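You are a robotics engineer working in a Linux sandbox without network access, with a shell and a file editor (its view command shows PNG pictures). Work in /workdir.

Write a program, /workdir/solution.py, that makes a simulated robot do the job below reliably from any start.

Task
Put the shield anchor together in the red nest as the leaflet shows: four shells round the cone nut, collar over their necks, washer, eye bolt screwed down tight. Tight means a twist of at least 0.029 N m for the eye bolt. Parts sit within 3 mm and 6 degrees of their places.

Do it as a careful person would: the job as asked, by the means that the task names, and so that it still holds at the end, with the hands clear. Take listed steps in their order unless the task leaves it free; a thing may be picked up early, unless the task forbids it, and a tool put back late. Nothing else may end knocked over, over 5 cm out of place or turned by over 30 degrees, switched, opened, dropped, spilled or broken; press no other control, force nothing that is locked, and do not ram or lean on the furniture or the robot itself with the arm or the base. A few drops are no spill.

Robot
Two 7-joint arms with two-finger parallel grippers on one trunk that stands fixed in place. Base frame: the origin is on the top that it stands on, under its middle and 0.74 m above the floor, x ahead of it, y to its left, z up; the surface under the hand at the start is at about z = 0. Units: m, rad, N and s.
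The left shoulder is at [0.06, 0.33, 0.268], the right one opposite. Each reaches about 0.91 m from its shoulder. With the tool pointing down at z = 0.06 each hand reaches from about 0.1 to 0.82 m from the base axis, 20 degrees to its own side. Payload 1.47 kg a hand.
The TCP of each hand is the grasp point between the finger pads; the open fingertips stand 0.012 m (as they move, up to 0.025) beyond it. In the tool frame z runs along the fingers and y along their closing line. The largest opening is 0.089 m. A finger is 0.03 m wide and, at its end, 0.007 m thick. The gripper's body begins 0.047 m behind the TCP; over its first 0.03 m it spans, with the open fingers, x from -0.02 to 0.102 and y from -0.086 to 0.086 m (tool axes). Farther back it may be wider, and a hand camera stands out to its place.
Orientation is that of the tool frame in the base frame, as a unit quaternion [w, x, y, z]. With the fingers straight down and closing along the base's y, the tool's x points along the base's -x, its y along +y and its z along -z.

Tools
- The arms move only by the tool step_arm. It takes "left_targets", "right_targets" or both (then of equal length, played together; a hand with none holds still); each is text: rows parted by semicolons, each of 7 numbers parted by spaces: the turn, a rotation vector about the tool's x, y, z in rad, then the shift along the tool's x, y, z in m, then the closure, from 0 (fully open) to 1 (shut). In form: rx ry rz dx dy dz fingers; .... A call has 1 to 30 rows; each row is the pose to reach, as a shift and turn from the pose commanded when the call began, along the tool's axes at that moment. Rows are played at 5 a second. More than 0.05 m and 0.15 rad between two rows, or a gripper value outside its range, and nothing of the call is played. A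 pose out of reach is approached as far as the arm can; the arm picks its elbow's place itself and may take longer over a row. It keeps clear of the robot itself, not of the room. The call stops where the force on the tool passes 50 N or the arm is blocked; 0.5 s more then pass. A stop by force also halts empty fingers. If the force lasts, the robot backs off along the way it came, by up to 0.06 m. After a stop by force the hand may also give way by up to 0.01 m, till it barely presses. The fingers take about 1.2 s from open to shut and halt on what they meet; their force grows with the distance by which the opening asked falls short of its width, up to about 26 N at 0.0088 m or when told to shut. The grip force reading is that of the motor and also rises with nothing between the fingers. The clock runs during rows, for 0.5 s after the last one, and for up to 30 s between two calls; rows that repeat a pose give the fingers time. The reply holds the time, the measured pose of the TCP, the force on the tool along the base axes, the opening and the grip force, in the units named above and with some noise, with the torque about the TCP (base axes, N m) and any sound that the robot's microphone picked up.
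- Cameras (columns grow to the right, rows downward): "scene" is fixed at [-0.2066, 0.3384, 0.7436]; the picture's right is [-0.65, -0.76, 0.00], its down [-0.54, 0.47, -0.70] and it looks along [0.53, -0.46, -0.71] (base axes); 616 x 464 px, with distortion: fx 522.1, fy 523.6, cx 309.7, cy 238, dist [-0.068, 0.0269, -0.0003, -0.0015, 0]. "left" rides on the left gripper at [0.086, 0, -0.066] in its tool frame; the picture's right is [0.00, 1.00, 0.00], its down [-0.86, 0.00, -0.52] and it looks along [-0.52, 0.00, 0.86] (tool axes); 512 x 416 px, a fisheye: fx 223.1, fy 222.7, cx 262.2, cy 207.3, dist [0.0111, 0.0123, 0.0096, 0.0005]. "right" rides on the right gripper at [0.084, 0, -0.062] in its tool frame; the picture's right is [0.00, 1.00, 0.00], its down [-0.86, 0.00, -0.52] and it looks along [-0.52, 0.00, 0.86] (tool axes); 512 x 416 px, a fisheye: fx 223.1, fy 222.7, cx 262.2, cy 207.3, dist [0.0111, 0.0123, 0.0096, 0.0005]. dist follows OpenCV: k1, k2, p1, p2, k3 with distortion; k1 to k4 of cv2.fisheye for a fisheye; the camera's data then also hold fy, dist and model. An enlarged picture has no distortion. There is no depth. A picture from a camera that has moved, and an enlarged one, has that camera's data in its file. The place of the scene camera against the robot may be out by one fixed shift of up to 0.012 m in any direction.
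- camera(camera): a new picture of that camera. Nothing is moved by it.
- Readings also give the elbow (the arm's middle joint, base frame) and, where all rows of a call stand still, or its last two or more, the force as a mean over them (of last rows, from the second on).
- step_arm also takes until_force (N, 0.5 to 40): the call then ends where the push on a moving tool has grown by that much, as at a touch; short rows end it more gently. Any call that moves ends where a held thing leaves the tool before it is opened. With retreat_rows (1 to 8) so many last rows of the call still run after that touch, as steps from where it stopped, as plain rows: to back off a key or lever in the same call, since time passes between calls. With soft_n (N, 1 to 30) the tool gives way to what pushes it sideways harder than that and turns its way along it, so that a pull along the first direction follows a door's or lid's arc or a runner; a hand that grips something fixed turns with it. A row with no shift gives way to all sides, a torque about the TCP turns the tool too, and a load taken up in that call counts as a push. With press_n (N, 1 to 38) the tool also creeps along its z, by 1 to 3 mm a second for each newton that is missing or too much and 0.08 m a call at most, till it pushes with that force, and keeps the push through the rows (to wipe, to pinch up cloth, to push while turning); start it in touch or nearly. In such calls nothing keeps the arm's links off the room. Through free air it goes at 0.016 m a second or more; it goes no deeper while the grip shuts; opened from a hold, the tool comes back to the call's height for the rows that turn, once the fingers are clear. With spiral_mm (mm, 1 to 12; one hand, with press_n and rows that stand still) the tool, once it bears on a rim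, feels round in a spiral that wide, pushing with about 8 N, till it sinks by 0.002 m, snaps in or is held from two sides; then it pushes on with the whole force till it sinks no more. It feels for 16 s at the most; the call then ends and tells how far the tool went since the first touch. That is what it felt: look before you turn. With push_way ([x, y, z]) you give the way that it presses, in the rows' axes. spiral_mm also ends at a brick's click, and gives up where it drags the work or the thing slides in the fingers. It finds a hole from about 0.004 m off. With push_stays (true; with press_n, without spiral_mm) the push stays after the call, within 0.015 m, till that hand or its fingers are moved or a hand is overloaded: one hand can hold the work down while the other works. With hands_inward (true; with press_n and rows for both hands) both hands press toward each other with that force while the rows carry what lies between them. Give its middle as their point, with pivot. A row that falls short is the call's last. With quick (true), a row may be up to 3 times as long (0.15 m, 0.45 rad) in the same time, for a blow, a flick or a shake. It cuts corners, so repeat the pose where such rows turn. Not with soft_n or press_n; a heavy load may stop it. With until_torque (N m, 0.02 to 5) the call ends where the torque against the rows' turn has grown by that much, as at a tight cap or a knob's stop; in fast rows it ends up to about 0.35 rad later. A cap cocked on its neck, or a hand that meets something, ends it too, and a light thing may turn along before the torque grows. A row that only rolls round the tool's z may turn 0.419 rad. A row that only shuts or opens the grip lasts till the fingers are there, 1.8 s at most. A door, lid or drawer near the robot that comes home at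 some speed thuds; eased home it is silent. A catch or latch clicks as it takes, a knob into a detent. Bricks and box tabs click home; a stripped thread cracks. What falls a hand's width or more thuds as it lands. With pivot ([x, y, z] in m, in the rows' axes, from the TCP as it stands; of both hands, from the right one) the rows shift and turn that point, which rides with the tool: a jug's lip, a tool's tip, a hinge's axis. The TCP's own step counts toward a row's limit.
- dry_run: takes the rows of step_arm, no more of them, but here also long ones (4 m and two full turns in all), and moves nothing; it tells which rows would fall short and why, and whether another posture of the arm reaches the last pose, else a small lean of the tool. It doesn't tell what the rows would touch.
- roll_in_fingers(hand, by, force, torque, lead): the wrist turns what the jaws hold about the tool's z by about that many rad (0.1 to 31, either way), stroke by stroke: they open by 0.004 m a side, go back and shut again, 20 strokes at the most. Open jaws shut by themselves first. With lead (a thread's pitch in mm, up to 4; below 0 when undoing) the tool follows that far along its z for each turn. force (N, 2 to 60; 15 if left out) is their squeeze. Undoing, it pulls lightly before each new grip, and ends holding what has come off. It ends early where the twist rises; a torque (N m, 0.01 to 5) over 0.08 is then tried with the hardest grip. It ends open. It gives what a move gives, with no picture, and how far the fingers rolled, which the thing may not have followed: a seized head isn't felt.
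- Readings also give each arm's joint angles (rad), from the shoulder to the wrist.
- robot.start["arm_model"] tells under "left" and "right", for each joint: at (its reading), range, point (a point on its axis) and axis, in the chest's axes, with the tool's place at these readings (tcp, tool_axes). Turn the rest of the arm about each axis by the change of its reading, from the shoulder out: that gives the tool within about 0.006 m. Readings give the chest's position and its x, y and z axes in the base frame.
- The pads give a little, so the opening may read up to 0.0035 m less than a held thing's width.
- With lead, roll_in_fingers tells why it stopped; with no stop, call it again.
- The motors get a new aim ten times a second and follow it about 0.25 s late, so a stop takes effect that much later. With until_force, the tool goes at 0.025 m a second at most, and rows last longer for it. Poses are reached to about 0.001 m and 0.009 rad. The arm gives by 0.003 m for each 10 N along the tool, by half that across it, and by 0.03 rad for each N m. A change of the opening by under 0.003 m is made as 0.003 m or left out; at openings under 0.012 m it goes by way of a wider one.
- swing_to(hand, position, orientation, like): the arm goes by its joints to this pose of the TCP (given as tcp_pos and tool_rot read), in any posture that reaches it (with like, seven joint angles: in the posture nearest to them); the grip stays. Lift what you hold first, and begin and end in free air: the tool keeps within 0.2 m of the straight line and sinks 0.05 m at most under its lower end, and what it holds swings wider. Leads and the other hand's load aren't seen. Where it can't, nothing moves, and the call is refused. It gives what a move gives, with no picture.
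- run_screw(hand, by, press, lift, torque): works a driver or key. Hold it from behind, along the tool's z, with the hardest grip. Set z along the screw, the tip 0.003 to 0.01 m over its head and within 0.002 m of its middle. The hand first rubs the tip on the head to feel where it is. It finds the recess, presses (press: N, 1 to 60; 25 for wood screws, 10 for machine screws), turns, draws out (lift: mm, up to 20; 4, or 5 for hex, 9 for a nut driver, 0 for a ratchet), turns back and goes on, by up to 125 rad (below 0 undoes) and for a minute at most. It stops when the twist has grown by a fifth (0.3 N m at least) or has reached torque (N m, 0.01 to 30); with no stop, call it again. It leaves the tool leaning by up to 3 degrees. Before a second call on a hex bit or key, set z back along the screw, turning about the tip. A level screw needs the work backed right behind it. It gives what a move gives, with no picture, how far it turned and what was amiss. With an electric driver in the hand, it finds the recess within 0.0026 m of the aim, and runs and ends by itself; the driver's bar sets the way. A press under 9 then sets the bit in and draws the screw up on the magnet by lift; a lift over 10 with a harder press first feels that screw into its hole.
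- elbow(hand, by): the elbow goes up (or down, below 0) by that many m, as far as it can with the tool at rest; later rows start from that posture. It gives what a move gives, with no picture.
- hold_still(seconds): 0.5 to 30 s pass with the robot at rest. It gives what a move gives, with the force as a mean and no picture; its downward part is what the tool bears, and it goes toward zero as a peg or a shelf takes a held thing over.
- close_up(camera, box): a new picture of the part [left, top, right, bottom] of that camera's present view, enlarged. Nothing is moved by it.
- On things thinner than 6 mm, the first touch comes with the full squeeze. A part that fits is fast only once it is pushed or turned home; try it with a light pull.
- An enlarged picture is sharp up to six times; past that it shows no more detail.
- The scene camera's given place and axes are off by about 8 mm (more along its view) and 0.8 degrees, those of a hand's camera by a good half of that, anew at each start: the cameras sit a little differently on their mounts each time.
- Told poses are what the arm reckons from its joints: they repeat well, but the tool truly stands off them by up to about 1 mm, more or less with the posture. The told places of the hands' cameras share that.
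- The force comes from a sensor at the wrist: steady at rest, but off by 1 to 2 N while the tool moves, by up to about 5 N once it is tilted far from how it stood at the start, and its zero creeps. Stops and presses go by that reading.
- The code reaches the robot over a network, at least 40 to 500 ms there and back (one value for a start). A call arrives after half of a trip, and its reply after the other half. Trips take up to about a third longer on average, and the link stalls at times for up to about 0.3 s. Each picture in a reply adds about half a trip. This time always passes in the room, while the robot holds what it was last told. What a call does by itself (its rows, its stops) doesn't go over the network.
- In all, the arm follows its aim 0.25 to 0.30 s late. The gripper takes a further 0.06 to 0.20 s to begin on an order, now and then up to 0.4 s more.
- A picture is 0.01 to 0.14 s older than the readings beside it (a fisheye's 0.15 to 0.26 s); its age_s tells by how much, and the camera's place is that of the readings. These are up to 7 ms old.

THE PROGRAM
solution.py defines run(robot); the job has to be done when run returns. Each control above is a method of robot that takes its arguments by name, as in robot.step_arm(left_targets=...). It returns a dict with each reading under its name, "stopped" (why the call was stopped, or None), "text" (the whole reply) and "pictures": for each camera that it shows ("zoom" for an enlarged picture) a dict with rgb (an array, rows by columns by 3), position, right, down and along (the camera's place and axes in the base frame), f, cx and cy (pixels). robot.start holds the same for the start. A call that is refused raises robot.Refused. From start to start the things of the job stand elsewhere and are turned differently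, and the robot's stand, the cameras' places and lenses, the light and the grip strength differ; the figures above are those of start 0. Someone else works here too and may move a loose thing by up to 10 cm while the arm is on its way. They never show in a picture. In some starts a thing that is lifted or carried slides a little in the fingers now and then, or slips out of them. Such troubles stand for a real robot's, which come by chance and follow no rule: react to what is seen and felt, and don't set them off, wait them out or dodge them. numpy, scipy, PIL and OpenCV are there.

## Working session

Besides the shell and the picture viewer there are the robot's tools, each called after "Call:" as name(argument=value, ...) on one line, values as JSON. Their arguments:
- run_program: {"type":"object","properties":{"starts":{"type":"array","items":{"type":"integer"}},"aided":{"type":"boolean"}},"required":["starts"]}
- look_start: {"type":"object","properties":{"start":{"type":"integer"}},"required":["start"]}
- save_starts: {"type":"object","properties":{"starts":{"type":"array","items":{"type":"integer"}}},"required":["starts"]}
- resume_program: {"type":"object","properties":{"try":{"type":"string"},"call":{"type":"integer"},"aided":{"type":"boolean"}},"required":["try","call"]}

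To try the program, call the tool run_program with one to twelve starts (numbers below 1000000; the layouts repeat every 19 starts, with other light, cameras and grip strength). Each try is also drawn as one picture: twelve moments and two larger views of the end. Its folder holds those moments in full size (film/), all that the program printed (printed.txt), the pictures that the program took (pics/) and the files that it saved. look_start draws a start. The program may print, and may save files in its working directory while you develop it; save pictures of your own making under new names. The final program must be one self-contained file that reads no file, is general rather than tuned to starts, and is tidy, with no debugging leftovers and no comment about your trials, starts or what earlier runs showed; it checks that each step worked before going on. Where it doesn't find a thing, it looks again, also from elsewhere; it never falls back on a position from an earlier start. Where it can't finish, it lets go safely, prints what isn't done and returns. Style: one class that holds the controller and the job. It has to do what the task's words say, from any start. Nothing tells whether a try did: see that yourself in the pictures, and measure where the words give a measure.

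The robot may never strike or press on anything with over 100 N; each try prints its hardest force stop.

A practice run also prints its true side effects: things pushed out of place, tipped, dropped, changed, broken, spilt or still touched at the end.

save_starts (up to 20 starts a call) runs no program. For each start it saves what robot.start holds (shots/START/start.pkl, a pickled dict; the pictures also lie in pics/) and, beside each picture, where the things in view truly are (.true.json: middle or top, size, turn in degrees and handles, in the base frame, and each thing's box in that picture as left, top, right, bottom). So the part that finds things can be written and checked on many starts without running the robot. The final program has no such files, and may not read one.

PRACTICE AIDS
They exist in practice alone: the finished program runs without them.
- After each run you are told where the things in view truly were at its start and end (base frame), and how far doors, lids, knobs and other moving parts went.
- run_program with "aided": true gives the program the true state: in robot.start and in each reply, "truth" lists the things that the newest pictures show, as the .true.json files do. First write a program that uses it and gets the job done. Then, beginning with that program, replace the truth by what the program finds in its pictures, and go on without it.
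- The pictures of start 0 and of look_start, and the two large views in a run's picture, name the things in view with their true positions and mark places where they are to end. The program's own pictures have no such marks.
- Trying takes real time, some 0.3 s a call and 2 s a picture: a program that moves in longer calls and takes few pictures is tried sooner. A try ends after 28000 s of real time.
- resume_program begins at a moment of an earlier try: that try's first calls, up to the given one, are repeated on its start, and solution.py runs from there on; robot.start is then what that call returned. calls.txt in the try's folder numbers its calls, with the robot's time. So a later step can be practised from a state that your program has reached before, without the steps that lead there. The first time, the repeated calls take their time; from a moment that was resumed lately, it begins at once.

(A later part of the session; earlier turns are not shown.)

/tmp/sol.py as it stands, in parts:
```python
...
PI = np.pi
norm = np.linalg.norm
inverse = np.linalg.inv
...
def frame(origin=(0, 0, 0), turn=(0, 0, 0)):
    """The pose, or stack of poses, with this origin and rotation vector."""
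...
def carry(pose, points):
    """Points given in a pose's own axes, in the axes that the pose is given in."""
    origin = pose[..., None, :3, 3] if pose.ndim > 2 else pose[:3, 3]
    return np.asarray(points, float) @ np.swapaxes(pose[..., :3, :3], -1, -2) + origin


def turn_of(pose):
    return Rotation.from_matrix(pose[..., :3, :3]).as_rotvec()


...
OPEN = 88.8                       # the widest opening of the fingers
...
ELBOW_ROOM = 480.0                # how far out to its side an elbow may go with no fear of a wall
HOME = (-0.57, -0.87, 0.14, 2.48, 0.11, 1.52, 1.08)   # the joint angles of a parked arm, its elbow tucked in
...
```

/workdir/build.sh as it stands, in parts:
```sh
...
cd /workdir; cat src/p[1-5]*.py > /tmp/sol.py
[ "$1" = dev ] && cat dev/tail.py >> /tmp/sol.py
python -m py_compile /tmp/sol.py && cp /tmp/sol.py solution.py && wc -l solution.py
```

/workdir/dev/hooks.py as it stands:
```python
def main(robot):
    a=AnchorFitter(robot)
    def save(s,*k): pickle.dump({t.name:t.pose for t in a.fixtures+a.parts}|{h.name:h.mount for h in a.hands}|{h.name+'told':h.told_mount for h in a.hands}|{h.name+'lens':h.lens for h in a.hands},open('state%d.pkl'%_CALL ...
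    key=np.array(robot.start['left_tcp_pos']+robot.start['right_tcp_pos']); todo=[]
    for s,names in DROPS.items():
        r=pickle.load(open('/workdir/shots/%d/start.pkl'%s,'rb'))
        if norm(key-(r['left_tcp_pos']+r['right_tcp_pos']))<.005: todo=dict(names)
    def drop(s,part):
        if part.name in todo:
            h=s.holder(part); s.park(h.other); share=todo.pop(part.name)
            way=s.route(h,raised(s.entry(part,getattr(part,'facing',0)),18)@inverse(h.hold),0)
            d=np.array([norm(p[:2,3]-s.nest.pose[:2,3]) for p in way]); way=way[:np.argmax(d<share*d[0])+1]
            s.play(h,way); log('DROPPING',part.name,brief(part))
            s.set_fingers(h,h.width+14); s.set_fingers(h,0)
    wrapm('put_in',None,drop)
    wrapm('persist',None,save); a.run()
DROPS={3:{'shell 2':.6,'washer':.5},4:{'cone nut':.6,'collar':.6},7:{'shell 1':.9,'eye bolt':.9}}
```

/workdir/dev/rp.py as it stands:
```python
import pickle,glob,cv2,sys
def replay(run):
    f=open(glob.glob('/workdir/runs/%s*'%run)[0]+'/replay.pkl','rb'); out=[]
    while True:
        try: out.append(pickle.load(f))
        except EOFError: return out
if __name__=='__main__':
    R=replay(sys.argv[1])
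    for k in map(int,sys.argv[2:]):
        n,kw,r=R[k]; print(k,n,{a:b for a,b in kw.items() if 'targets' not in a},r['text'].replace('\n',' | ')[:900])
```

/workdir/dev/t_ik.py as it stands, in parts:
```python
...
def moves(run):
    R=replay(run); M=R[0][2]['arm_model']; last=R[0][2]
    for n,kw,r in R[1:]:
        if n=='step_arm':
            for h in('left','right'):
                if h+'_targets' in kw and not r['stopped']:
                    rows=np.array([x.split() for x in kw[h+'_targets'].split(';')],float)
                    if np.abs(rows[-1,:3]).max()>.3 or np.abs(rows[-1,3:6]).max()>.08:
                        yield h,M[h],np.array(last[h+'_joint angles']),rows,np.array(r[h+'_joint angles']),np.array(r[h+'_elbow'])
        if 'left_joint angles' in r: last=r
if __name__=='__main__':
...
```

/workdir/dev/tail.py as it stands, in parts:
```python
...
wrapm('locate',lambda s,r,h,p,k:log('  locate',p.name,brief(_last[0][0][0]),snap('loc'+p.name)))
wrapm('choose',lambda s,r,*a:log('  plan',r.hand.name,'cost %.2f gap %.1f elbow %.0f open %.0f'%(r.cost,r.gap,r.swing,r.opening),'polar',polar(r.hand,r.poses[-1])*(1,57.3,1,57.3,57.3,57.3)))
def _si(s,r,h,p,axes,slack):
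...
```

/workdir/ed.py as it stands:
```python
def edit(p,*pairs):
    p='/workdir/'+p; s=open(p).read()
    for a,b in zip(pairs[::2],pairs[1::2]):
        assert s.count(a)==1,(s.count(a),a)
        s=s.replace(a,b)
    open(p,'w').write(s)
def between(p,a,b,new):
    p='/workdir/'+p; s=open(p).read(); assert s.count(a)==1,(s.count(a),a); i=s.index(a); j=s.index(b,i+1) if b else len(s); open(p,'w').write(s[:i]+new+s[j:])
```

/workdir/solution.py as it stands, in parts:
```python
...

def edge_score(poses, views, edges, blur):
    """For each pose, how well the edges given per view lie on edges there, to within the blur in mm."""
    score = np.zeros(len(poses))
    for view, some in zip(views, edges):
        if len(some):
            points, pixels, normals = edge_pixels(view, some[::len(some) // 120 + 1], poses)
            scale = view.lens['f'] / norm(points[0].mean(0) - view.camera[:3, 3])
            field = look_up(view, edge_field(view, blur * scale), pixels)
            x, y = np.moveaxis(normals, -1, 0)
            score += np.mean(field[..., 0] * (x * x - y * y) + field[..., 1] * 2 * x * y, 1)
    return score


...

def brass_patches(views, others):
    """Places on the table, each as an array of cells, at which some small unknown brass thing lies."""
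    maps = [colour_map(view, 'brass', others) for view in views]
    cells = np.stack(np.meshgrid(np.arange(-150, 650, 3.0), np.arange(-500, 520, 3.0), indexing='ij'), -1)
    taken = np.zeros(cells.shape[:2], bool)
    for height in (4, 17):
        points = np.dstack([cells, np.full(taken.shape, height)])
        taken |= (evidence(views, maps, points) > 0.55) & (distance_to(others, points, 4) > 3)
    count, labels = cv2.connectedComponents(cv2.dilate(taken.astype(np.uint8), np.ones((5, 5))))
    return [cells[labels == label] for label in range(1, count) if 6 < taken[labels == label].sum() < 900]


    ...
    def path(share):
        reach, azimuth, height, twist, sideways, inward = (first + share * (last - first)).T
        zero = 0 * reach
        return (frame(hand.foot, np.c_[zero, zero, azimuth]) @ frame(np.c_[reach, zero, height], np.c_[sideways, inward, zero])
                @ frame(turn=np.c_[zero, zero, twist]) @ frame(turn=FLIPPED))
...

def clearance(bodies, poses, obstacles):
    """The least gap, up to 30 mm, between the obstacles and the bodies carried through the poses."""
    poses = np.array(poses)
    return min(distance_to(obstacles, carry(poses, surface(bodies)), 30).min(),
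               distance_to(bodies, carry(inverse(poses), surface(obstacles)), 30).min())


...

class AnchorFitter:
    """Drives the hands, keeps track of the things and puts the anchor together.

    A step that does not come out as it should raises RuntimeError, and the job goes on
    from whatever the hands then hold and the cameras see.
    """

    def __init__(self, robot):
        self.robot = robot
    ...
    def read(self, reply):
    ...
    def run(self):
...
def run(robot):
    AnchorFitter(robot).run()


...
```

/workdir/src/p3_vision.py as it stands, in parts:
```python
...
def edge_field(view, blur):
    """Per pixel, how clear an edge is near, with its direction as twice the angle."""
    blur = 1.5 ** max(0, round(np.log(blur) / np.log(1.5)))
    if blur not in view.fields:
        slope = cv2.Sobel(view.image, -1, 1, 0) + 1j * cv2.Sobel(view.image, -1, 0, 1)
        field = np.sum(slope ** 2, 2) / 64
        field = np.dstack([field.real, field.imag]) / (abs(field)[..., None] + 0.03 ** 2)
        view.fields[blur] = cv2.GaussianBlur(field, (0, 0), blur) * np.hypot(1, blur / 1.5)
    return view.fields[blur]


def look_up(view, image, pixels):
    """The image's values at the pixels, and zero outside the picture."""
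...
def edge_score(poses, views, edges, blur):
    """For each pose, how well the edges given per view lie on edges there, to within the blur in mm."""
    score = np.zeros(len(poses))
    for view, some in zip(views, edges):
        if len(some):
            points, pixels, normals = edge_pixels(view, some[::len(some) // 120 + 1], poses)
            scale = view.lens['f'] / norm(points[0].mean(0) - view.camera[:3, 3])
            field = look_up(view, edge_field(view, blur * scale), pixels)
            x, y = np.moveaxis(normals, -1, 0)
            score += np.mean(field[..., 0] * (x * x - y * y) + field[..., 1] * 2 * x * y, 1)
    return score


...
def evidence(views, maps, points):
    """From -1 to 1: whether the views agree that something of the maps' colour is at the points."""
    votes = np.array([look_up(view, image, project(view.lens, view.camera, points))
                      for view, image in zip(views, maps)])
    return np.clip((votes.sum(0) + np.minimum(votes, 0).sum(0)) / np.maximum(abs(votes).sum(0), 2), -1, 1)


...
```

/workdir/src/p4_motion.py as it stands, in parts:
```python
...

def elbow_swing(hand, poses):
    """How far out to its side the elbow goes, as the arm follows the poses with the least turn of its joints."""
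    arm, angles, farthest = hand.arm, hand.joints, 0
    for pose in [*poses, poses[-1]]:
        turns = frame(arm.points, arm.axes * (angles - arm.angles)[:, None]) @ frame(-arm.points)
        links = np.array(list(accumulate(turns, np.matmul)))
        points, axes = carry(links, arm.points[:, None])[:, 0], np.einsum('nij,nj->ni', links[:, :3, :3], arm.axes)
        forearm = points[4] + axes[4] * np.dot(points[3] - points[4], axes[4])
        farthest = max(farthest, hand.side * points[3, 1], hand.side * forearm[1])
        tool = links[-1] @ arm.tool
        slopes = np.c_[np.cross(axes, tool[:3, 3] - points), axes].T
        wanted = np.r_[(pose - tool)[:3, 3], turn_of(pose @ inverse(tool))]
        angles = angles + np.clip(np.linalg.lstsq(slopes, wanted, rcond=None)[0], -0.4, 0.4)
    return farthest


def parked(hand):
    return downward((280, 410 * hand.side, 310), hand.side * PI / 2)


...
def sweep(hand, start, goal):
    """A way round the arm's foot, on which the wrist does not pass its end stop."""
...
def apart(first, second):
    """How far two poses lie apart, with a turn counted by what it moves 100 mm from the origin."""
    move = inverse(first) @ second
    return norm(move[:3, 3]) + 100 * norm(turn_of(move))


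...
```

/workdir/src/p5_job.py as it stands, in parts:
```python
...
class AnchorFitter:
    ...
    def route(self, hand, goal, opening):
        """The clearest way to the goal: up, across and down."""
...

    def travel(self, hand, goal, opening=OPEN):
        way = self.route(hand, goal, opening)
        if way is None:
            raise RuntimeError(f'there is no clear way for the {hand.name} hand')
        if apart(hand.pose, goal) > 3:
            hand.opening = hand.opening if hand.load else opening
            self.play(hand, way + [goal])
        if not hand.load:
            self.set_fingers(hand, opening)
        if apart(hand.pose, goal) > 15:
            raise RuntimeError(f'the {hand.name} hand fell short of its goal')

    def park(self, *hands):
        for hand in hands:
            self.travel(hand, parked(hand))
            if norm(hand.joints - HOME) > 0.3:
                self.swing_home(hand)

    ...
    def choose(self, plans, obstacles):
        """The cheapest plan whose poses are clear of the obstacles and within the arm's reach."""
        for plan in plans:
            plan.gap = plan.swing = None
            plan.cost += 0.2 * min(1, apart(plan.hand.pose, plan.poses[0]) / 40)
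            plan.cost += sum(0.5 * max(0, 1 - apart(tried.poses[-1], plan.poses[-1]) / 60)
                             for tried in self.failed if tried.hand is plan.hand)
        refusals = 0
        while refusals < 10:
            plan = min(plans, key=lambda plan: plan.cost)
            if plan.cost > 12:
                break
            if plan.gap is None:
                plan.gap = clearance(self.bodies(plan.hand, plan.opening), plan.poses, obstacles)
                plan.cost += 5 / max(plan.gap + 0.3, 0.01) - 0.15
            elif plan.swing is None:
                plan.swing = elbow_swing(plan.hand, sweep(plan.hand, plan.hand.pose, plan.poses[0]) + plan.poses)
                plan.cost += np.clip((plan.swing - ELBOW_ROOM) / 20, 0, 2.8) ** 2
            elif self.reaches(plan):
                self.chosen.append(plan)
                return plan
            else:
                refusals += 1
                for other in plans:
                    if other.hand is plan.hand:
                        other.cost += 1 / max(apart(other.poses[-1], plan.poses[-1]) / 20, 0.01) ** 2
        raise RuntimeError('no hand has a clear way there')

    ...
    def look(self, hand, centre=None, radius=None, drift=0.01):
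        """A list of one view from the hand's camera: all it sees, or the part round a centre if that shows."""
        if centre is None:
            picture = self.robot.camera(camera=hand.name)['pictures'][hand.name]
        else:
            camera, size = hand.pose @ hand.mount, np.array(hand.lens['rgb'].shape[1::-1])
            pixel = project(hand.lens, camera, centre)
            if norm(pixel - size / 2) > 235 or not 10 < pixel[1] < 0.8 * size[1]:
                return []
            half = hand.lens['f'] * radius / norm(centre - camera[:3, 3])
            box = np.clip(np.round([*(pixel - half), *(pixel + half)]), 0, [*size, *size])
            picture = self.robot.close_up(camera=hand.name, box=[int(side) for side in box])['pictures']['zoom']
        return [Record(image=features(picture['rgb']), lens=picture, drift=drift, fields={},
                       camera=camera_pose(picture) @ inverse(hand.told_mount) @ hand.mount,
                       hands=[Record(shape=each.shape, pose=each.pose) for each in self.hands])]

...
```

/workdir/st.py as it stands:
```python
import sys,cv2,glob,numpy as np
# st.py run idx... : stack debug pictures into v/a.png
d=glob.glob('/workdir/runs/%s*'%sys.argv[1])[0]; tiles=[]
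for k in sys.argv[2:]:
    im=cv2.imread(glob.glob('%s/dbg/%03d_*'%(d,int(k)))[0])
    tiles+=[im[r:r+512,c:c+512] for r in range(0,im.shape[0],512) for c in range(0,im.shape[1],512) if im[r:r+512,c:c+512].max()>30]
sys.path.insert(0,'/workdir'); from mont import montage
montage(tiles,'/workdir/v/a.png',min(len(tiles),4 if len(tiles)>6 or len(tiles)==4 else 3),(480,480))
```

View /workdir/v/a.png

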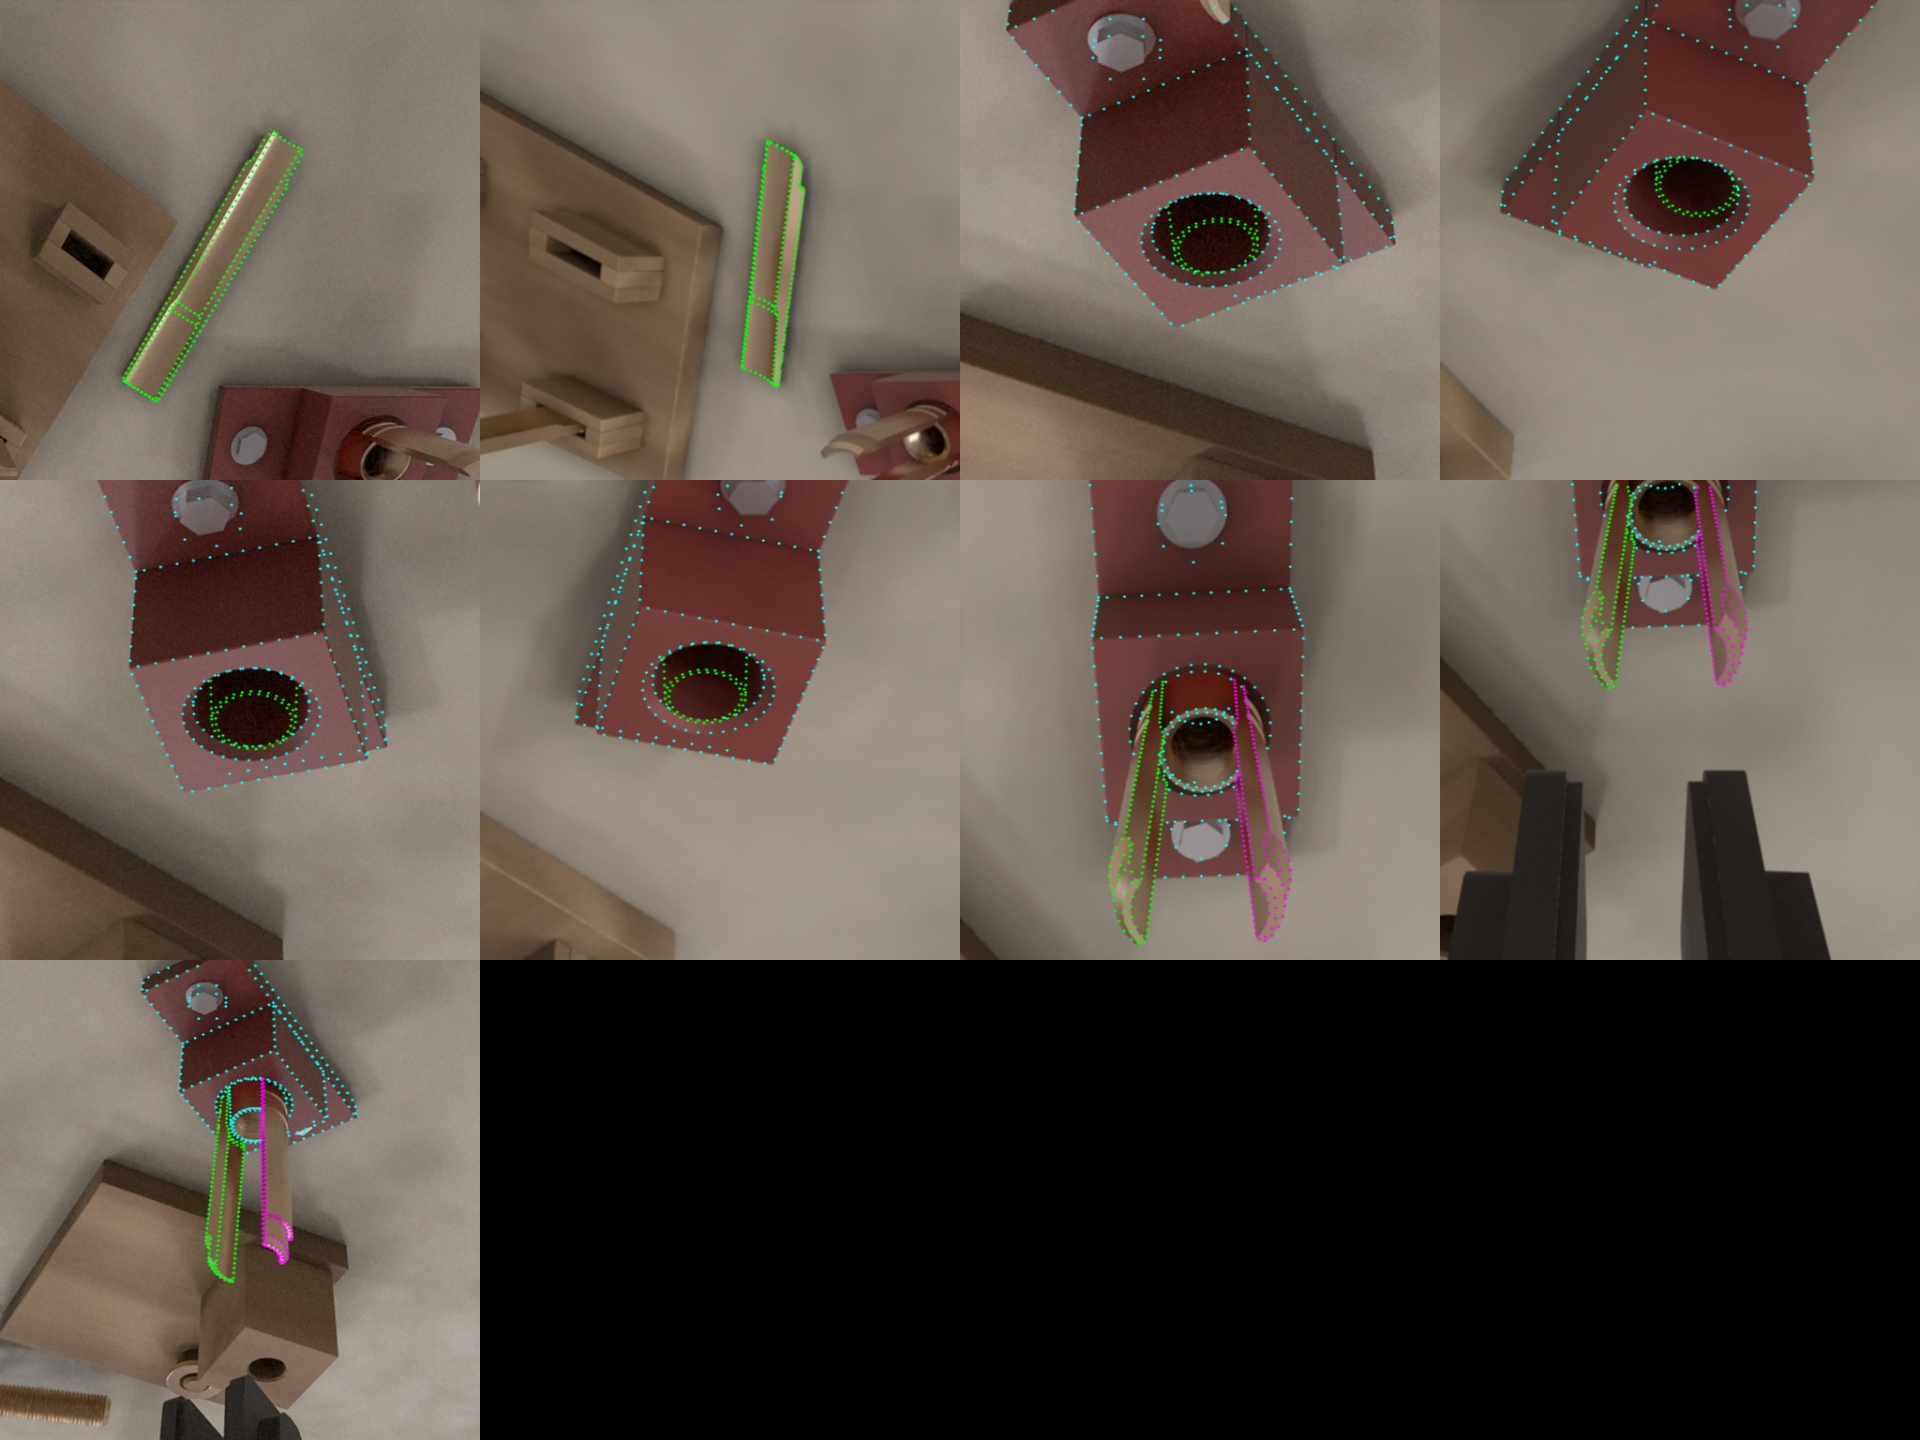

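```bash
cd /workdir && cat > dev/fake.py <<'EOF'
import sys,pickle,glob,json,cv2,time,copy,resource
sys.path.insert(0,'/workdir/dev'); sys.path.insert(0,'/workdir')
from rp import replay
import numpy as np
np.set_printoptions(precision=2,suppress=True,linewidth=200)
cv2.setNumThreads(1)
class Done(BaseException): pass
def dec(r):
    r=dict(r)
    if r.get('pictures'): r['pictures']={k:dict(p,rgb=cv2.imdecode(p['rgb'],1)) for k,p in r['pictures'].items()}
    return r
class Fake:
    class Refused(Exception): pass
    def __init__(s,R): s.R=R; s.k=0; s.start=dec(R[0][2])
    def __getattr__(s,name):
        def call(**kw):
            s.k+=1
            if s.k>=len(s.R) or s.R[s.k][0]!=name: raise Done()
            return dec(s.R[s.k][2])
        return call
def code(run=None):
    src=open('/workdir/runs/%s/solution.py'%run).read().split('# ===== development only')[0] if run else ''.join(open(f).read() for f in sorted(glob.glob('/workdir/src/p[1-5]*.py')))
    G={}; exec(compile(src,'sol','exec'),G); return G
def rss(): return resource.getrusage(resource.RUSAGE_SELF).ru_maxrss//1024
EOF
cat > dev/t_mem.py <<'EOF'
from fake import *
G=code(); print('loaded',rss()); rob=Fake(replay(sys.argv[1])[:60]); print('replay',rss())
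for n in ('guesses','edge_score','refine','brass_patches','clearance'):
    def w(f,n=n):
        def g(*a,**k):
            b=rss(); r=f(*a,**k)
            if rss()>b+10: print(n,b,'->',rss())
            return r
        return g
    G[n]=w(G[n])
t=time.time()
try: G['AnchorFitter'](rob).run()
except Done: print('done',rob.k,rss(),time.time()-t)
EOF
python dev/t_mem.py 025_start9
```

```text
loaded 87
replay 127
edge_score 152 -> 651
done 60 651 26.745978116989136
```

```bash
cd /workdir && python - <<'EOF'
from ed import *
edit('src/p3_vision.py',
'''    score = np.zeros(len(poses))
    for view, some in zip(views, edges):''',
'''    if len(poses) > 600:
        return np.concatenate([edge_score(half, views, edges, blur) for half in np.array_split(poses, 2)])
    score = np.zeros(len(poses))
    for view, some in zip(views, edges):''')
EOF
python dev/t_mem.py 025_start9; python dev/t_mem.py 025_start2; grep -v tops runs/025_start13/log.txt | cut -c1-190 | grep -B14 -A12 "blocked\|outside" | head -80
```

```text
loaded 87
replay 127
edge_score 152 -> 166
edge_score 166 -> 187
edge_score 152 -> 187
edge_score 152 -> 194
edge_score 194 -> 207
edge_score 194 -> 213
edge_score 194 -> 220
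edge_score 152 -> 220
edge_score 152 -> 220
edge_score 152 -> 226
edge_score 152 -> 230
edge_score 230 -> 249
edge_score 249 -> 262
refine 230 -> 262
guesses 321 -> 423
done 60 423 28.617328643798828
loaded 87
replay 93
edge_score 115 -> 126
edge_score 134 -> 158
edge_score 158 -> 178
edge_score 134 -> 178
edge_score 134 -> 184
edge_score 184 -> 197
edge_score 184 -> 204
edge_score 184 -> 210
edge_score 134 -> 210
edge_score 134 -> 210
edge_score 134 -> 217
edge_score 134 -> 220
edge_score 220 -> 239
refine 220 -> 239
done 27 301 10.959589958190918
  195 #112 INSTALL shell 2
  207 #116   plan right cost 0.24 gap 30.0 elbow 314 open 20 polar [476.2  70.3 121.5  27.5  -0.4  -0.1]
  216 #120   locate shell 2 [228.9 120.7  13.9] tilt(-0.2 -0.1 +1) hd-170 m0.86/267 [14]
  216 #121   plan right cost 0.06 gap 30.0 elbow 264 open 20 polar [476.6  70.4 121.5  29.4  -0.2  -0.2]
  223 #128   locate shell 2 [229.2 120.5  13.9] tilt(-0.3 -0.1 +1) hd-169 m0.86/255 [15]
  233 #135   took shell 2 top right w4.9
  233 #136   plan right cost 0.48 gap 30.0 elbow 369 open 0 polar [310.8  62.  135.5  28.2  -0.   -0. ]
  237 #138   plan left cost 1.51 gap 30.0 elbow 290 open 89 polar [329.4 -37.3 271.2  97.3   0.   -0. ]
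  240 #142   sight shell 2 [202.4 -50.3  63.3] tilt(-0.2 -2.5 +1) hd-178 m0.85/386 nest [215.5 -54.3  -0.5] tilt(0.1 -0.2 +1) hd-0 m0.79/462 slid [-1.  -5.9  2.4 -2.7  0.3  1.8] [16]
  254 #150   release right [215.8 -54.5  26.7] tilt(0.1 0.3 +1) hd180 m0.85/386 F [ 0.   0.1 -0.3]
  257 #155   sight shell 2 [215.8 -54.1  18.4] tilt(-0.1 0.3 +1) hd179 m0.90/442 nest [215.7 -54.2  -0.6] tilt(0.0 -0.2 +1) hd-0 m0.81/417  [17]
  257 #155 INSTALL shell 3
  270 #159    dry: right hand would fall short: row 13, 14 (row 13: the arm would meet the other arm; short by 0.019 m and 0.0 rad; no clear posture reaches the last pose from here; it does
  270 #160   plan left cost 5.49 gap 30.0 elbow 521 open 20 polar [178.9 -62.  121.5 -19.1   0.1  -0. ]
  279 #162    stop: stopped in row 5 (left hand): the arm was blocked (forearm on something outside); the commanded pose is now the measured
  279 #162 TROUBLE in play : the left arm was stopped: stopped in row 5 (left hand): the arm was blocked (forearm on something outside); the commanded pose is now the measured one 
  279 #162 RECOVER shell 3 False
  279 #162   release left  F [ 0.2  0.2 -0.4]
  281 #163 INSTALL shell 3
  281 #163 survey for shell 3
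  330 #189    search COLLAR [194.    8.6  14.3] tilt(-3.7 -12.4 -1) hd12 m0.35/298 M0.97 
  330 #190    search BOLT [ 351.7 -336.    17.6] tilt(24.0 -65.9 +0) hd-66 m0.69/215 M1.35 [18]
  330 #190    search COLLAR [ 349.8 -370.6   13.1] tilt(-82.6 7.4 +0) hd173 m0.40/145 M1.03 
  389 #210    search COLLAR [194.3  10.6  15.2] tilt(3.8 -21.1 -1) hd8 m0.45/302 M1.08 
  389 #210    leaflet [ 418.9 -156.1   -0.3] tilt(-0.2 -0.0 +1) hd0 m0.00/0
  389 #210    nest [216.6 -55.7  -0.5] tilt(-0.1 -0.1 +1) hd0 m0.74/449
  389 #210    bolt holder [ 239.6 -276.4   -0.2] tilt(-0.0 -0.0 +1) hd-100 m0.90/375
  389 #210    shell holder [181.4 145.5  -0.2] tilt(-0.0 0.0 +1) hd-172 m0.86/336
```

```bash
cd /workdir && cat > dev/t_mem.py <<'EOF'
from fake import *
import tracemalloc
G=code(); rob=Fake(replay(sys.argv[1])[:45]); print('replay',rss()); tracemalloc.start(); P={}
for n in ('guesses','edge_score','fit','align','brass_patches','clearance','features'):
    def w(f,n=n):
        def g(*a,**k):
            tracemalloc.reset_peak(); b=tracemalloc.get_traced_memory()[0]; r=f(*a,**k); c,p=tracemalloc.get_traced_memory()
            P[n]=np.maximum(P.get(n,0),[b>>20,(p-b)>>20])
            if n=='features': P['shape']=np.maximum(P.get('shape',0),r.shape)
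            return r
        return g
    G[n]=w(G[n])
t=time.time()
try: G['AnchorFitter'](rob).run()
except Done: print('done',rob.k,rss(),time.time()-t,P)
EOF
python dev/t_mem.py 025_start9; python dev/rp.py 025_start13 159 | cut -c1-900
```

```text
replay 128
done 45 424 35.233150243759155 {'clearance': array([12,  6]), 'features': array([188,   9]), 'shape': array([512, 512,   3]), 'edge_score': array([184,  89]), 'align': array([184,  38]), 'fit': array([184,   2]), 'guesses': array([184, 126]), 'brass_patches': array([132,  23])}
159 dry_run {} right hand would fall short: row 13, 14 (row 13: the arm would meet the other arm; short by 0.019 m and 0.0 rad; no clear posture reaches the last pose from here; it does with the tool turned by [-0.035, 0.262, 0.0] rad about the base axes)
```

```bash
cd /workdir && python - <<'EOF'
from ed import *
edit('src/p3_vision.py',
'''    if len(poses) > 600:
        return np.concatenate([edge_score(half, views, edges, blur) for half in np.array_split(poses, 2)])
    score = np.zeros(len(poses))
    for view, some in zip(views, edges):''',
'''    if len(poses) > 400:
        return np.concatenate([edge_score(half, views, edges, blur) for half in np.array_split(poses, 2)])
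    score = np.zeros(len(poses))
    for view, some in zip(views, edges):''',
'''        slope = cv2.Sobel(view.image, -1, 1, 0) + 1j * cv2.Sobel(view.image, -1, 0, 1)
        field = np.sum(slope ** 2, 2) / 64
        field = np.dstack([field.real, field.imag]) / (abs(field)[..., None] + 0.03 ** 2)
        view.fields[blur] = cv2.GaussianBlur(field, (0, 0), blur) * np.hypot(1, blur / 1.5)
''','''        x, y = (cv2.Sobel(view.image, -1, *order, scale=1 / 8) for order in ((1, 0), (0, 1)))
        field = np.dstack([np.sum(x * x - y * y, 2), np.sum(2 * x * y, 2)])
        field /= norm(field, axis=2, keepdims=True) + 0.03 ** 2
        view.fields[blur] = (cv2.GaussianBlur(field, (0, 0), blur) * np.hypot(1, blur / 1.5)).astype(np.float16)
''',
'''    votes = np.array([look_up(''','''    if len(points) > 20000:
        return np.concatenate([evidence(views, maps, half) for half in np.array_split(points, 2)])
    votes = np.array([look_up(''')
between('src/p4_motion.py','def elbow_swing','def parked','''def forecast(hand, poses):
    """How far out to its side the elbow goes and how nearly straight the wrist gets, as the arm
    follows the poses with the least turn of its joints."""
    arm, angles, elbow, wrist = hand.arm, hand.joints, 0, PI
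    for pose in [*poses, poses[-1]]:
        turns = frame(arm.points, arm.axes * (angles - arm.angles)[:, None]) @ frame(-arm.points)
        links = np.array(list(accumulate(turns, np.matmul)))
        points = carry(links, arm.points[:, None])[:, 0]
        axes = np.einsum('nij,nj->ni', links[:, :3, :3], arm.axes)
        forearm = points[4] + axes[4] * np.dot(points[3] - points[4], axes[4])
        elbow = max(elbow, hand.side * points[3, 1], hand.side * forearm[1])
        tool = links[-1] @ arm.tool
        slopes = np.c_[np.cross(axes, tool[:3, 3] - points), axes].T
        wanted = np.r_[(pose - tool)[:3, 3], turn_of(pose @ inverse(tool))]
        angles = angles + np.clip(np.linalg.lstsq(slopes, wanted, rcond=None)[0], -0.4, 0.4)
        wrist = min(wrist, angles[5])
    return elbow, wrist


''')
edit('src/p5_job.py',
'''            plan.gap = plan.swing = None''','''            plan.gap = plan.elbow = None''',
'''            elif plan.swing is None:
                plan.swing = elbow_swing(plan.hand, sweep(plan.hand, plan.hand.pose, plan.poses[0]) + plan.poses)
                plan.cost += np.clip((plan.swing - ELBOW_ROOM) / 20, 0, 2.8) ** 2
''','''            elif plan.elbow is None:
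                way = sweep(plan.hand, plan.hand.pose, plan.poses[0]) + plan.poses
                plan.elbow, plan.wrist = forecast(plan.hand, way)
                plan.cost += np.clip((plan.elbow - ELBOW_ROOM) / 13, 0, 3) ** 2
                plan.cost += np.clip((0.5 - plan.wrist) / 0.2, 0, 2) ** 2
''',
'''    def travel(self, hand, goal, opening=OPEN):
        way = self.route(hand, goal, opening)''','''    def head_for(self, hand, goal, opening):
        """Takes the clearest way to the goal, and tells whether the hand got there."""
        way = self.route(hand, goal, opening)''',
'''        if apart(hand.pose, goal) > 15:
            raise RuntimeError(f'the {hand.name} hand fell short of its goal')

    def park(self, *hands):
        for hand in hands:
            self.travel(hand, parked(hand))
            if norm(hand.joints - HOME) > 0.3:
''','''        return apart(hand.pose, goal) < 15

    def travel(self, hand, goal, opening=OPEN):
        if not self.head_for(hand, goal, opening):
            raise RuntimeError(f'the {hand.name} hand fell short of its goal')

    def park(self, *hands):
        for hand in hands:
            if not self.head_for(hand, parked(hand), OPEN) or norm(hand.joints - HOME) > 0.3:
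''')
edit('dev/tail.py',"'cost %.2f gap %.1f elbow %.0f open %.0f'%(r.cost,r.gap,r.swing,r.opening)","'cost %.2f gap %.1f elbow %.0f wrist %.2f open %.0f'%(r.cost,r.gap,r.elbow,r.wrist,r.opening)")
EOF
python dev/t_mem.py 025_start9; python - <<'EOF'
import sys; sys.path.insert(0,'/workdir/dev')
from fake import *
for run in ('025_start1','025_start9','025_start13','025_start14','025_start15','025_start16','025_start17','025_start5'):
    R=replay(run); j=np.array([[r['left_joint angles'][5],r['right_joint angles'][5]] for n,k,r in R if 'left_joint angles' in r]); print(run,j.min(0),np.percentile(j,3,axis=0),j.max(0))
EOF
grep -v tops runs/025_start13/log.txt | cut -c1-190 | sed -n '/389 #210    eye bolt/,$p' | head -100
```

```text
replay 128
done 45 243 37.95980215072632 {'clearance': array([12,  6]), 'features': array([70,  9]), 'shape': array([512, 512,   3]), 'edge_score': array([65, 30]), 'align': array([65, 15]), 'fit': array([65,  2]), 'guesses': array([65, 63]), 'brass_patches': array([47, 23])}
025_start1 [0.29 0.8 ] [0.46 0.89] [1.95 1.8 ]
025_start9 [0.16 0.46] [0.54 0.81] [2.12 1.56]
025_start13 [-0.03  0.66] [0.51 0.7 ] [2.23 1.87]
025_start14 [0.48 0.92] [0.57 0.94] [1.69 1.66]
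025_start15 [0.3  0.41] [0.68 0.63] [2.05 1.59]
025_start16 [0.53 0.47] [0.77 0.52] [1.62 1.55]
025_start17 [0.56 0.35] [0.77 0.52] [1.55 1.69]
025_start5 [ 0.47 -1.66] [ 0.75 -1.5 ] [1.6  1.89]
  389 #210    eye bolt [ 351.7 -336.    17.6] tilt(24.0 -65.9 +0) hd-66 m0.00/0
  401 #214   plan left cost 2.27 gap 30.0 elbow 495 open 20 polar [178.6 -61.9 121.5 -19.    0.2  -0. ]
  409 #218   locate shell 3 [151.2 172.9  13.9] tilt(-0.2 0.3 +1) hd-172 m0.95/273 [19]
  409 #219   plan left cost 2.44 gap 30.0 elbow 499 open 20 polar [177.8 -62.4 121.5 -19.9   0.   -0.4]
  416 #226   locate shell 3 [151.7 172.7  13.9] tilt(-0.3 0.6 +1) hd-174 m0.85/258 [20]
  426 #233   took shell 3 top left w4.9
  426 #234   plan left cost 1.28 gap 30.0 elbow 495 open 0 polar [ 408.3  -67.5  135.2 -112.5    0.     0. ]
  432 #237   plan right cost 1.40 gap 30.0 elbow 262 open 89 polar [278.4  18.4 271.2 -78.5  -0.    0. ]
  435 #241   sight shell 3 [215.9 -42.9  61.5] tilt(0.0 0.7 +1) hd89 m0.82/417 nest [215.3 -55.2   0.1] tilt(-0.0 -0.0 +1) hd0 m0.77/448 slid [-1.2  0.4  0.7 -0.1  0.7 -1.1] [21]
  449 #249   release left [215.4 -55.5  27.8] tilt(-0.1 0.2 +1) hd90 m0.82/417 F [-0.2  0.4 -0.5]
  452 #254   sight shell 3 [215.2 -55.8  18.1] tilt(-0.5 0.3 +1) hd90 m0.89/276 nest [214.8 -55.    0.1] tilt(0.0 -0.0 +1) hd0 m0.78/461  [22]
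  452 #254 INSTALL shell 4
  467 #258   plan left cost 0.39 gap 30.0 elbow 469 open 20 polar [239.7 -67.2 121.5 -13.7   0.4  -0.2]
  474 #262   locate shell 4 [160.2 109.6  13.8] tilt(-0.1 0.4 +1) hd-172 m0.90/277 [23]
  474 #263   plan left cost 0.22 gap 30.0 elbow 472 open 20 polar [239.  -67.5 121.5 -14.5  -0.1  -0.4]
  482 #270   locate shell 4 [160.5 109.1  13.9] tilt(-0.4 1.0 +1) hd-174 m0.90/260 [24]
  492 #277   took shell 4 top left w4.9
  492 #278   plan left cost 0.24 gap 30.0 elbow 471 open 0 polar [423.1 -68.5 135.7  68.7  -0.   -0. ]
  497 #280   plan right cost 1.40 gap 30.0 elbow 265 open 89 polar [277.   18.7 271.2 -78.7  -0.    0. ]
  499 #284   sight shell 4 [214.8 -69.7  61.8] tilt(0.1 -0.3 +1) hd-91 m0.92/340 nest [215.1 -56.4   0.2] tilt(0.1 -0.0 +1) hd0 m0.74/459 slid [ 0.7 -0.1  0.4 -0.2  0.4 -1.3] [25]
  513 #292   release left [215.7 -56.3  27.9] tilt(-0.2 0.0 +1) hd-90 m0.92/340 F [ 0.2  0.9 -0.2]
  516 #297   sight shell 4 [215.  -56.6  17.9] tilt(0.3 0.3 +1) hd-86 m0.84/299 nest [216.1 -56.6   0.4] tilt(0.1 -0.0 +1) hd0 m0.73/459  [26]
  516 #297 INSTALL collar
  528 #301   plan left cost 0.66 gap 12.1 elbow 442 open 41 polar [339.4 -66.9  33.6  29.6  -4.7 -20.9]
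  536 #304   locate collar [193.1  10.9  15.2] tilt(4.3 -19.9 -1) hd12 m0.53/163 [27]
  536 #305   plan left cost 0.53 gap 11.2 elbow 441 open 41 polar [339.  -67.2  33.8  34.1  -3.6 -20. ]
  547 #312   locate collar [193.7  11.1  15.2] tilt(5.0 -19.7 -1) hd13 m0.67/152 [28]
  557 #319   took collar bottom left w26.4
  557 #320   plan left cost 0.89 gap 30.0 elbow 437 open 0 polar [364.1 -15.6 200.  -96.2 -89.5   9.6]
  564 #323   plan right cost 3.26 gap 7.9 elbow 410 open 41 polar [505.   54.8 200.  -56.2  50.  -74.8]
  570 #327   locate collar [364.3 108.9 199. ] tilt(-22.5 -67.4 +0) hd-112 m0.64/429 [29]
  570 #328   plan right cost 3.11 gap 5.6 elbow 344 open 41 polar [504.2  54.6 200.5  69.3  -9.3 -81.6]
  579 #333   locate collar [360.3 109.8 200.8] tilt(-20.6 -69.2 +0) hd-111 m0.61/443 [30]
  579 #334   plan right cost 3.15 gap 8.4 elbow 243 open 41 polar [503.2  54.8 202.1 -59.5  50.4 -73. ]
  588 #339   locate collar [364.6 108.7 199.1] tilt(-22.6 -67.2 +0) hd-113 m0.59/429 [31]
  588 #340   plan right cost 3.09 gap 5.8 elbow 242 open 41 polar [504.2  54.6 200.8  69.8  -9.6 -81.7]
  597 #345   locate collar [360.4 109.8 200.7] tilt(-20.7 -69.2 +0) hd-111 m0.63/442 [32]
  605 #353   locate collar [360.9 110.5 200.8] tilt(-21.3 -68.5 +0) hd-111 m0.66/416 [33]
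  612 #358   release left [360.9 110.5 201. ] tilt(-21.3 -68.5 +0) hd-111 m0.00/0 F [-0.8 -0.1  2.7]
  616 #360   took collar top right w26.4
  624 #363   plan right cost 0.33 gap 30.0 elbow 276 open 0 polar [315.6  60.3 130.5 -74.8  19.4   5.3]
  632 #366   plan left cost 1.50 gap 30.0 elbow 300 open 89 polar [330.4 -37.2 271.2  97.2   0.   -0. ]
  635 #370   sight collar [216.9 -56.  130.3] tilt(-4.1 0.7 +1) hd-136 m0.75/178 nest [217.  -55.9   0.4] tilt(0.1 -0.0 +1) hd-0 m0.80/428 slid [-0.5  1.6  0.2  3.5  2.1 -1.7] [34]
  642 #374    stop: stopped in row 5 (right hand): the force on the tool changed by as much as was asked; the commanded pose now lies on the
  642 #374   touched; to go [ -0.6  -0.5 -12.6] tcp z 140.8
  644 #378   sight collar [216.2 -56.3 130.5] tilt(0.2 -0.4 +1) hd-135 m0.65/177 nest [217.1 -55.8   0.2] tilt(0.0 -0.0 +1) hd-0 m0.78/426 slid [-0.  -0.3 -0.3 -0.5  0.3  0.5] [35]
  650 #382    stop: stopped in row 5 (right hand): the force on the tool changed by as much as was asked; the commanded pose now lies on the
  650 #382   touched; to go [ -0.6  -0.1 -12.2] tcp z 140.5
  652 #386   sight collar [217.1 -56.4 130.9] tilt(-1.6 0.5 +1) hd-136 m0.72/170 nest [217.1 -56.    0.1] tilt(-0.0 -0.0 +1) hd-0 m0.81/425 slid [ 0.1  0.6  0.3  1.6  0.6 -0.8] [36]
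  660 #390    stop: stopped in row 4 (right hand): the force on the tool changed by as much as was asked; the commanded pose now lies on the
  660 #390   touched; to go [ -0.2   0.3 -12.4] tcp z 140.3
  661 #391 TROUBLE in put_in : the collar does not go in 
  661 #391 RECOVER collar False
  661 #391 INSTALL collar
  664 #393   plan right cost 0.60 gap 30.0 elbow 211 open 0 polar [317.5  60.1 129.9 -43.1  17.3  18.9]
  667 #395   plan left cost 1.68 gap 30.0 elbow 299 open 89 polar [329.1 -29.3 305.   89.3  -0.   -0. ]
  670 #399   sight collar [216.6 -56.7 131.4] tilt(0.7 -0.0 +1) hd-105 m0.59/211 nest [216.9 -55.1  -0. ] tilt(-0.1 -0.0 +1) hd-0 m0.82/423 slid [ 0.4 -0.6  0.  -0.8 -0.3  0.1] [37]
  677 #403    stop: stopped in row 5 (right hand): the force on the tool changed by as much as was asked; the commanded pose now lies on the
  677 #403   touched; to go [ -0.3  -0.2 -12.8] tcp z 140.5
  679 #407   sight collar [216.7 -56.  129. ] tilt(-1.2 -0.2 +1) hd-105 m0.66/211 nest [216.8 -54.8  -0.2] tilt(-0.2 -0.0 +1) hd-0 m0.82/418 slid [ 0.3 -0.4 -1.3  1.3  0.6 -0.5] [38]
  686 #411    stop: stopped in row 5 (right hand): the force on the tool changed by as much as was asked; the commanded pose now lies on the
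  686 #411   touched; to go [ -0.6   0.5 -11.1] tcp z 140.0
  688 #415   sight collar [216.2 -55.  132. ] tilt(1.8 0.7 +1) hd-105 m0.60/211 nest [217.  -55.1  -0.2] tilt(-0.2 -0.0 +1) hd-0 m0.80/415 slid [-0.   0.6  1.4 -1.4 -1.  -0.2] [39]
  696 #419    stop: stopped in row 5 (right hand): the force on the tool changed by as much as was asked; the commanded pose now lies on the
  696 #419   touched; to go [ -0.6  -0.2 -12.7] tcp z 140.2
  697 #420 TROUBLE in put_in : the collar does not go in 
  697 #420 RECOVER collar False
  697 #420 INSTALL collar
  700 #422   plan right cost 0.61 gap 30.0 elbow 222 open 0 polar [ 317.2   59.9  129.5 -102.3   23.9   -5.1]
  704 #424   plan left cost 1.91 gap 30.0 elbow 292 open 89 polar [276.9 -39.8 271.2 114.8   0.   -0. ]
  706 #428   sight collar [218.  -55.5 130.2] tilt(-3.2 1.0 +1) hd-163 m0.70/176 nest [216.7 -56.4  -0.4] tilt(-0.1 0.0 +1) hd0 m0.78/407 slid [-1.4  0.7 -0.6  2.2  2.8  2.2] [40]
  714 #432    stop: stopped in row 5 (right hand): the force on the tool changed by as much as was asked; the commanded pose now lies on the
  714 #432   touched; to go [  0.7  -0.5 -12.3] tcp z 140.0
  715 #436   sight collar [216.8 -57.6 130.6] tilt(-2.3 2.6 +1) hd-165 m0.66/184 nest [216.4 -56.7  -0.5] tilt(-0.1 0.1 +1) hd0 m0.77/404 slid [ 0.2  0.6  0.4  3.3  1.6 -0.5] [41]
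  723 #440    stop: stopped in row 5 (right hand): the force on the tool changed by as much as was asked; the commanded pose now lies on the
  723 #440   touched; to go [ -0.3  -0.5 -12.4] tcp z 139.4
  724 #444   sight collar [216.5 -57.8 130.3] tilt(-2.4 2.5 +1) hd-165 m0.64/182 nest [216.5 -57.   -0.6] tilt(-0.0 0.1 +1) hd0 m0.75/404 slid [-0.3  1.1 -0.2  2.9  2.1  0.1] [42]
  732 #448    stop: stopped in row 5 (right hand): the force on the tool changed by as much as was asked; the commanded pose now lies on the
  732 #448   touched; to go [  0.2  -0.7 -11.8] tcp z 138.6
  733 #449 TROUBLE in put_in : the collar does not go in 
  733 #449 RECOVER collar True
  733 #449 PUT DOWN
  736 #451   plan right cost 0.22 gap 30.0 elbow 213 open 0 polar [408.   54.   34.7  -0.   -0.   -0. ]
  749 #454    stop: stopped in row 14 (right hand): the force on the tool changed by as much as was asked; the commanded pose now lies on th
  749 #454   touched; to go [ 0.3 -0.7 -3.5] tcp z 35.2
  749 #454   release right [308.3  11.2   8.1] tilt(-18.6 -28.7 +1) hd-61 m0.64/182 F [ 0.2  0.9 -0.7]
  752 #456 INSTALL collar
  752 #456 survey for collar
  802 #481    search COLLAR [309.1  12.   12.2] tilt(0.0 -0.0 -1) hd-0 m0.57/320 M1.64 [43]
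  802 #482    search BOLT [ 351.6 -336.1   17.6] tilt(24.0 -65.9 +0) hd-66 m0.69/215 M1.35 [44]
  802 #482    search COLLAR [ 350.3 -317.6   12.8] tilt(-59.9 -26.2 +0) hd-153 m0.59/153 M1.13 [45]
  802 #482    leaflet [ 418.9 -156.1    0.1] tilt(-0.0 -0.0 +1) hd0 m0.00/0
  802 #482    nest [216.4 -56.2  -0.8] tilt(-0.0 0.1 +1) hd0 m0.73/435
  802 #482    bolt holder [ 239.7 -276.4   -0.1] tilt(-0.0 -0.0 +1) hd-100 m0.89/377
  802 #482    shell holder [181.1 145.2  -0.2] tilt(-0.0 0.1 +1) hd-172 m0.87/165
  802 #482    cone nut [216. -58.  12.] tilt(0.1 -0.1 +1) hd59 m0.33/3
  802 #482    shell 1 [216.6 -57.2  17. ] tilt(-0.2 0.1 +1) hd0 m0.96/289
  802 #482    shell 2 [216.  -57.8  16.9] tilt(0.1 0.8 +1) hd-180 m0.91/214
  802 #482    shell 3 [216.4 -56.8  16.9] tilt(-0.1 -0.1 +1) hd89 m0.92/212
  802 #482    shell 4 [216.8 -57.5  17. ] tilt(-0.3 0.4 +1) hd-87 m0.88/248
```

```bash
cd /workdir && python st.py 025_start13 27 28 33 35 43; grep -n "collar \[\|search COLLAR" runs/025_start13/log.txt | head -8 | cut -c1-160;  grep -v tops runs/025_start13/log.txt | sed -n '/802 #482    eye bolt/,/INSTALL washer/p' | cut -c1-160
```

```text
5:   55 #34    search COLLAR [194.5  10.   15.6] tilt(3.7 -21.0 -1) hd-3 m0.46/310 M1.06 [1]
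8:   55 #35    search COLLAR [ 351.9 -320.1   12.8] tilt(-62.7 -23.6 +0) hd-156 m0.57/149 M1.12 [4]
10:   55 #37    search COLLAR [344.2  29.2  12. ] tilt(0.0 0.1 -1) hd0 m0.31/324 M0.98 
20:   55 #37    collar [194.5  10.   15.6] tilt(3.7 -21.0 -1) hd-3 m0.00/0
72:  330 #189    search COLLAR [194.    8.6  14.3] tilt(-3.7 -12.4 -1) hd12 m0.35/298 M0.97 
74:  330 #190    search COLLAR [ 349.8 -370.6   13.1] tilt(-82.6 7.4 +0) hd173 m0.40/145 M1.03 
75:  389 #210    search COLLAR [194.3  10.6  15.2] tilt(3.8 -21.1 -1) hd8 m0.45/302 M1.08 
85:  389 #210    collar [194.3  10.6  15.2] tilt(3.8 -21.1 -1) hd8 m0.00/0
  802 #482    eye bolt [ 351.6 -336.1   17.6] tilt(24.0 -65.9 +0) hd-66 m0.00/0
  825 #485   plan left cost 0.22 gap 30.0 elbow 332 open 41 polar [404.  -51.9  32.    6.8   0.   -0.1]
  832 #488   locate collar [307.1  11.9  12.2] tilt(-0.4 0.3 -1) hd-3 m0.73/162 [46]
  832 #489   plan left cost 0.05 gap 29.6 elbow 304 open 41 polar [403.  -52.2  32.    4.5  -0.1   0.5]
  843 #496   locate collar [307.1  12.1  12.2] tilt(-0.8 0.8 -1) hd-3 m0.77/151 [47]
  853 #503   took collar bottom left w26.4
  853 #504   plan left cost 0.89 gap 30.0 elbow 336 open 0 polar [401.7 -42.4 200.  -40.7 -58.7 -68.2]
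  858 #506   plan right cost 3.38 gap 5.5 elbow 395 open 41 polar [394.2  36.5 199.7 -29.6  78.5 -44. ]
  865 #511   locate collar [375.6 -72.3 199.4] tilt(7.9 -82.1 +0) hd-82 m0.83/450 [48]
  865 #512   plan right cost 2.84 gap 3.9 elbow 355 open 41 polar [392.4  35.4 200.3  63.6  61.2 -32.7]
  871 #516   locate collar [374.  -71.  200.3] tilt(7.6 -82.4 +0) hd-82 m0.81/463 [49]
  871 #517   plan right cost 3.20 gap 8.8 elbow 366 open 41 polar [391.2  35.8 200.8 -47.7  59.4 -66.5]
  876 #521   locate collar [374.7 -72.4 199.4] tilt(8.1 -81.8 +0) hd-82 m0.74/485 [50]
  876 #522   plan right cost 2.93 gap 10.0 elbow 364 open 41 polar [391.2  35.5 199.9 -48.1  60.  -65.3]
  885 #530   locate collar [373.9 -72.6 199.2] tilt(9.5 -80.5 +0) hd-81 m0.84/480 [51]
  892 #535   release left [374.  -72.4 198.8] tilt(9.5 -80.5 +0) hd-81 m0.64/182 F [-0.8  1.1  0.5]
  895 #537   took collar top right w26.4
  904 #541   plan right cost 0.34 gap 30.0 elbow 388 open 0 polar [315.1  60.4 129.2 -75.3 -19.4  -5.1]
  909 #543   plan left cost 1.99 gap 30.0 elbow 242 open 89 polar [261.3 -31.1 305.  106.1   0.   -0. ]
  912 #547   sight collar [216.2 -57.8 129.3] tilt(-0.1 -0.1 +1) hd31 m0.84/294 nest [216.5 -55.6  -0.4] tilt(-0.1 0.0 +1) hd0 m0.77/546 slid [-0.2 -0.2 -1.3 -0
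  921 #551    stop: stopped in row 8 (right hand): the force on the tool changed by as much as was asked; the commanded pose now lies on the
  921 #551   touched; to go [-0.5 -0.4 -2.7] tcp z 131.6
  921 #551   release right [217.  -55.1  99.8] tilt(-0.0 -0.0 +1) hd30 m0.84/294 F [ 1.1 -0.1 -1.1]
  924 #556   sight collar [217.3 -55.7  99.8] tilt(0.4 0.5 +1) hd31 m0.81/472 nest [216.8 -55.8   0. ] tilt(-0.1 0.0 +1) hd0 m0.74/577  [53]
  924 #556 INSTALL washer
```

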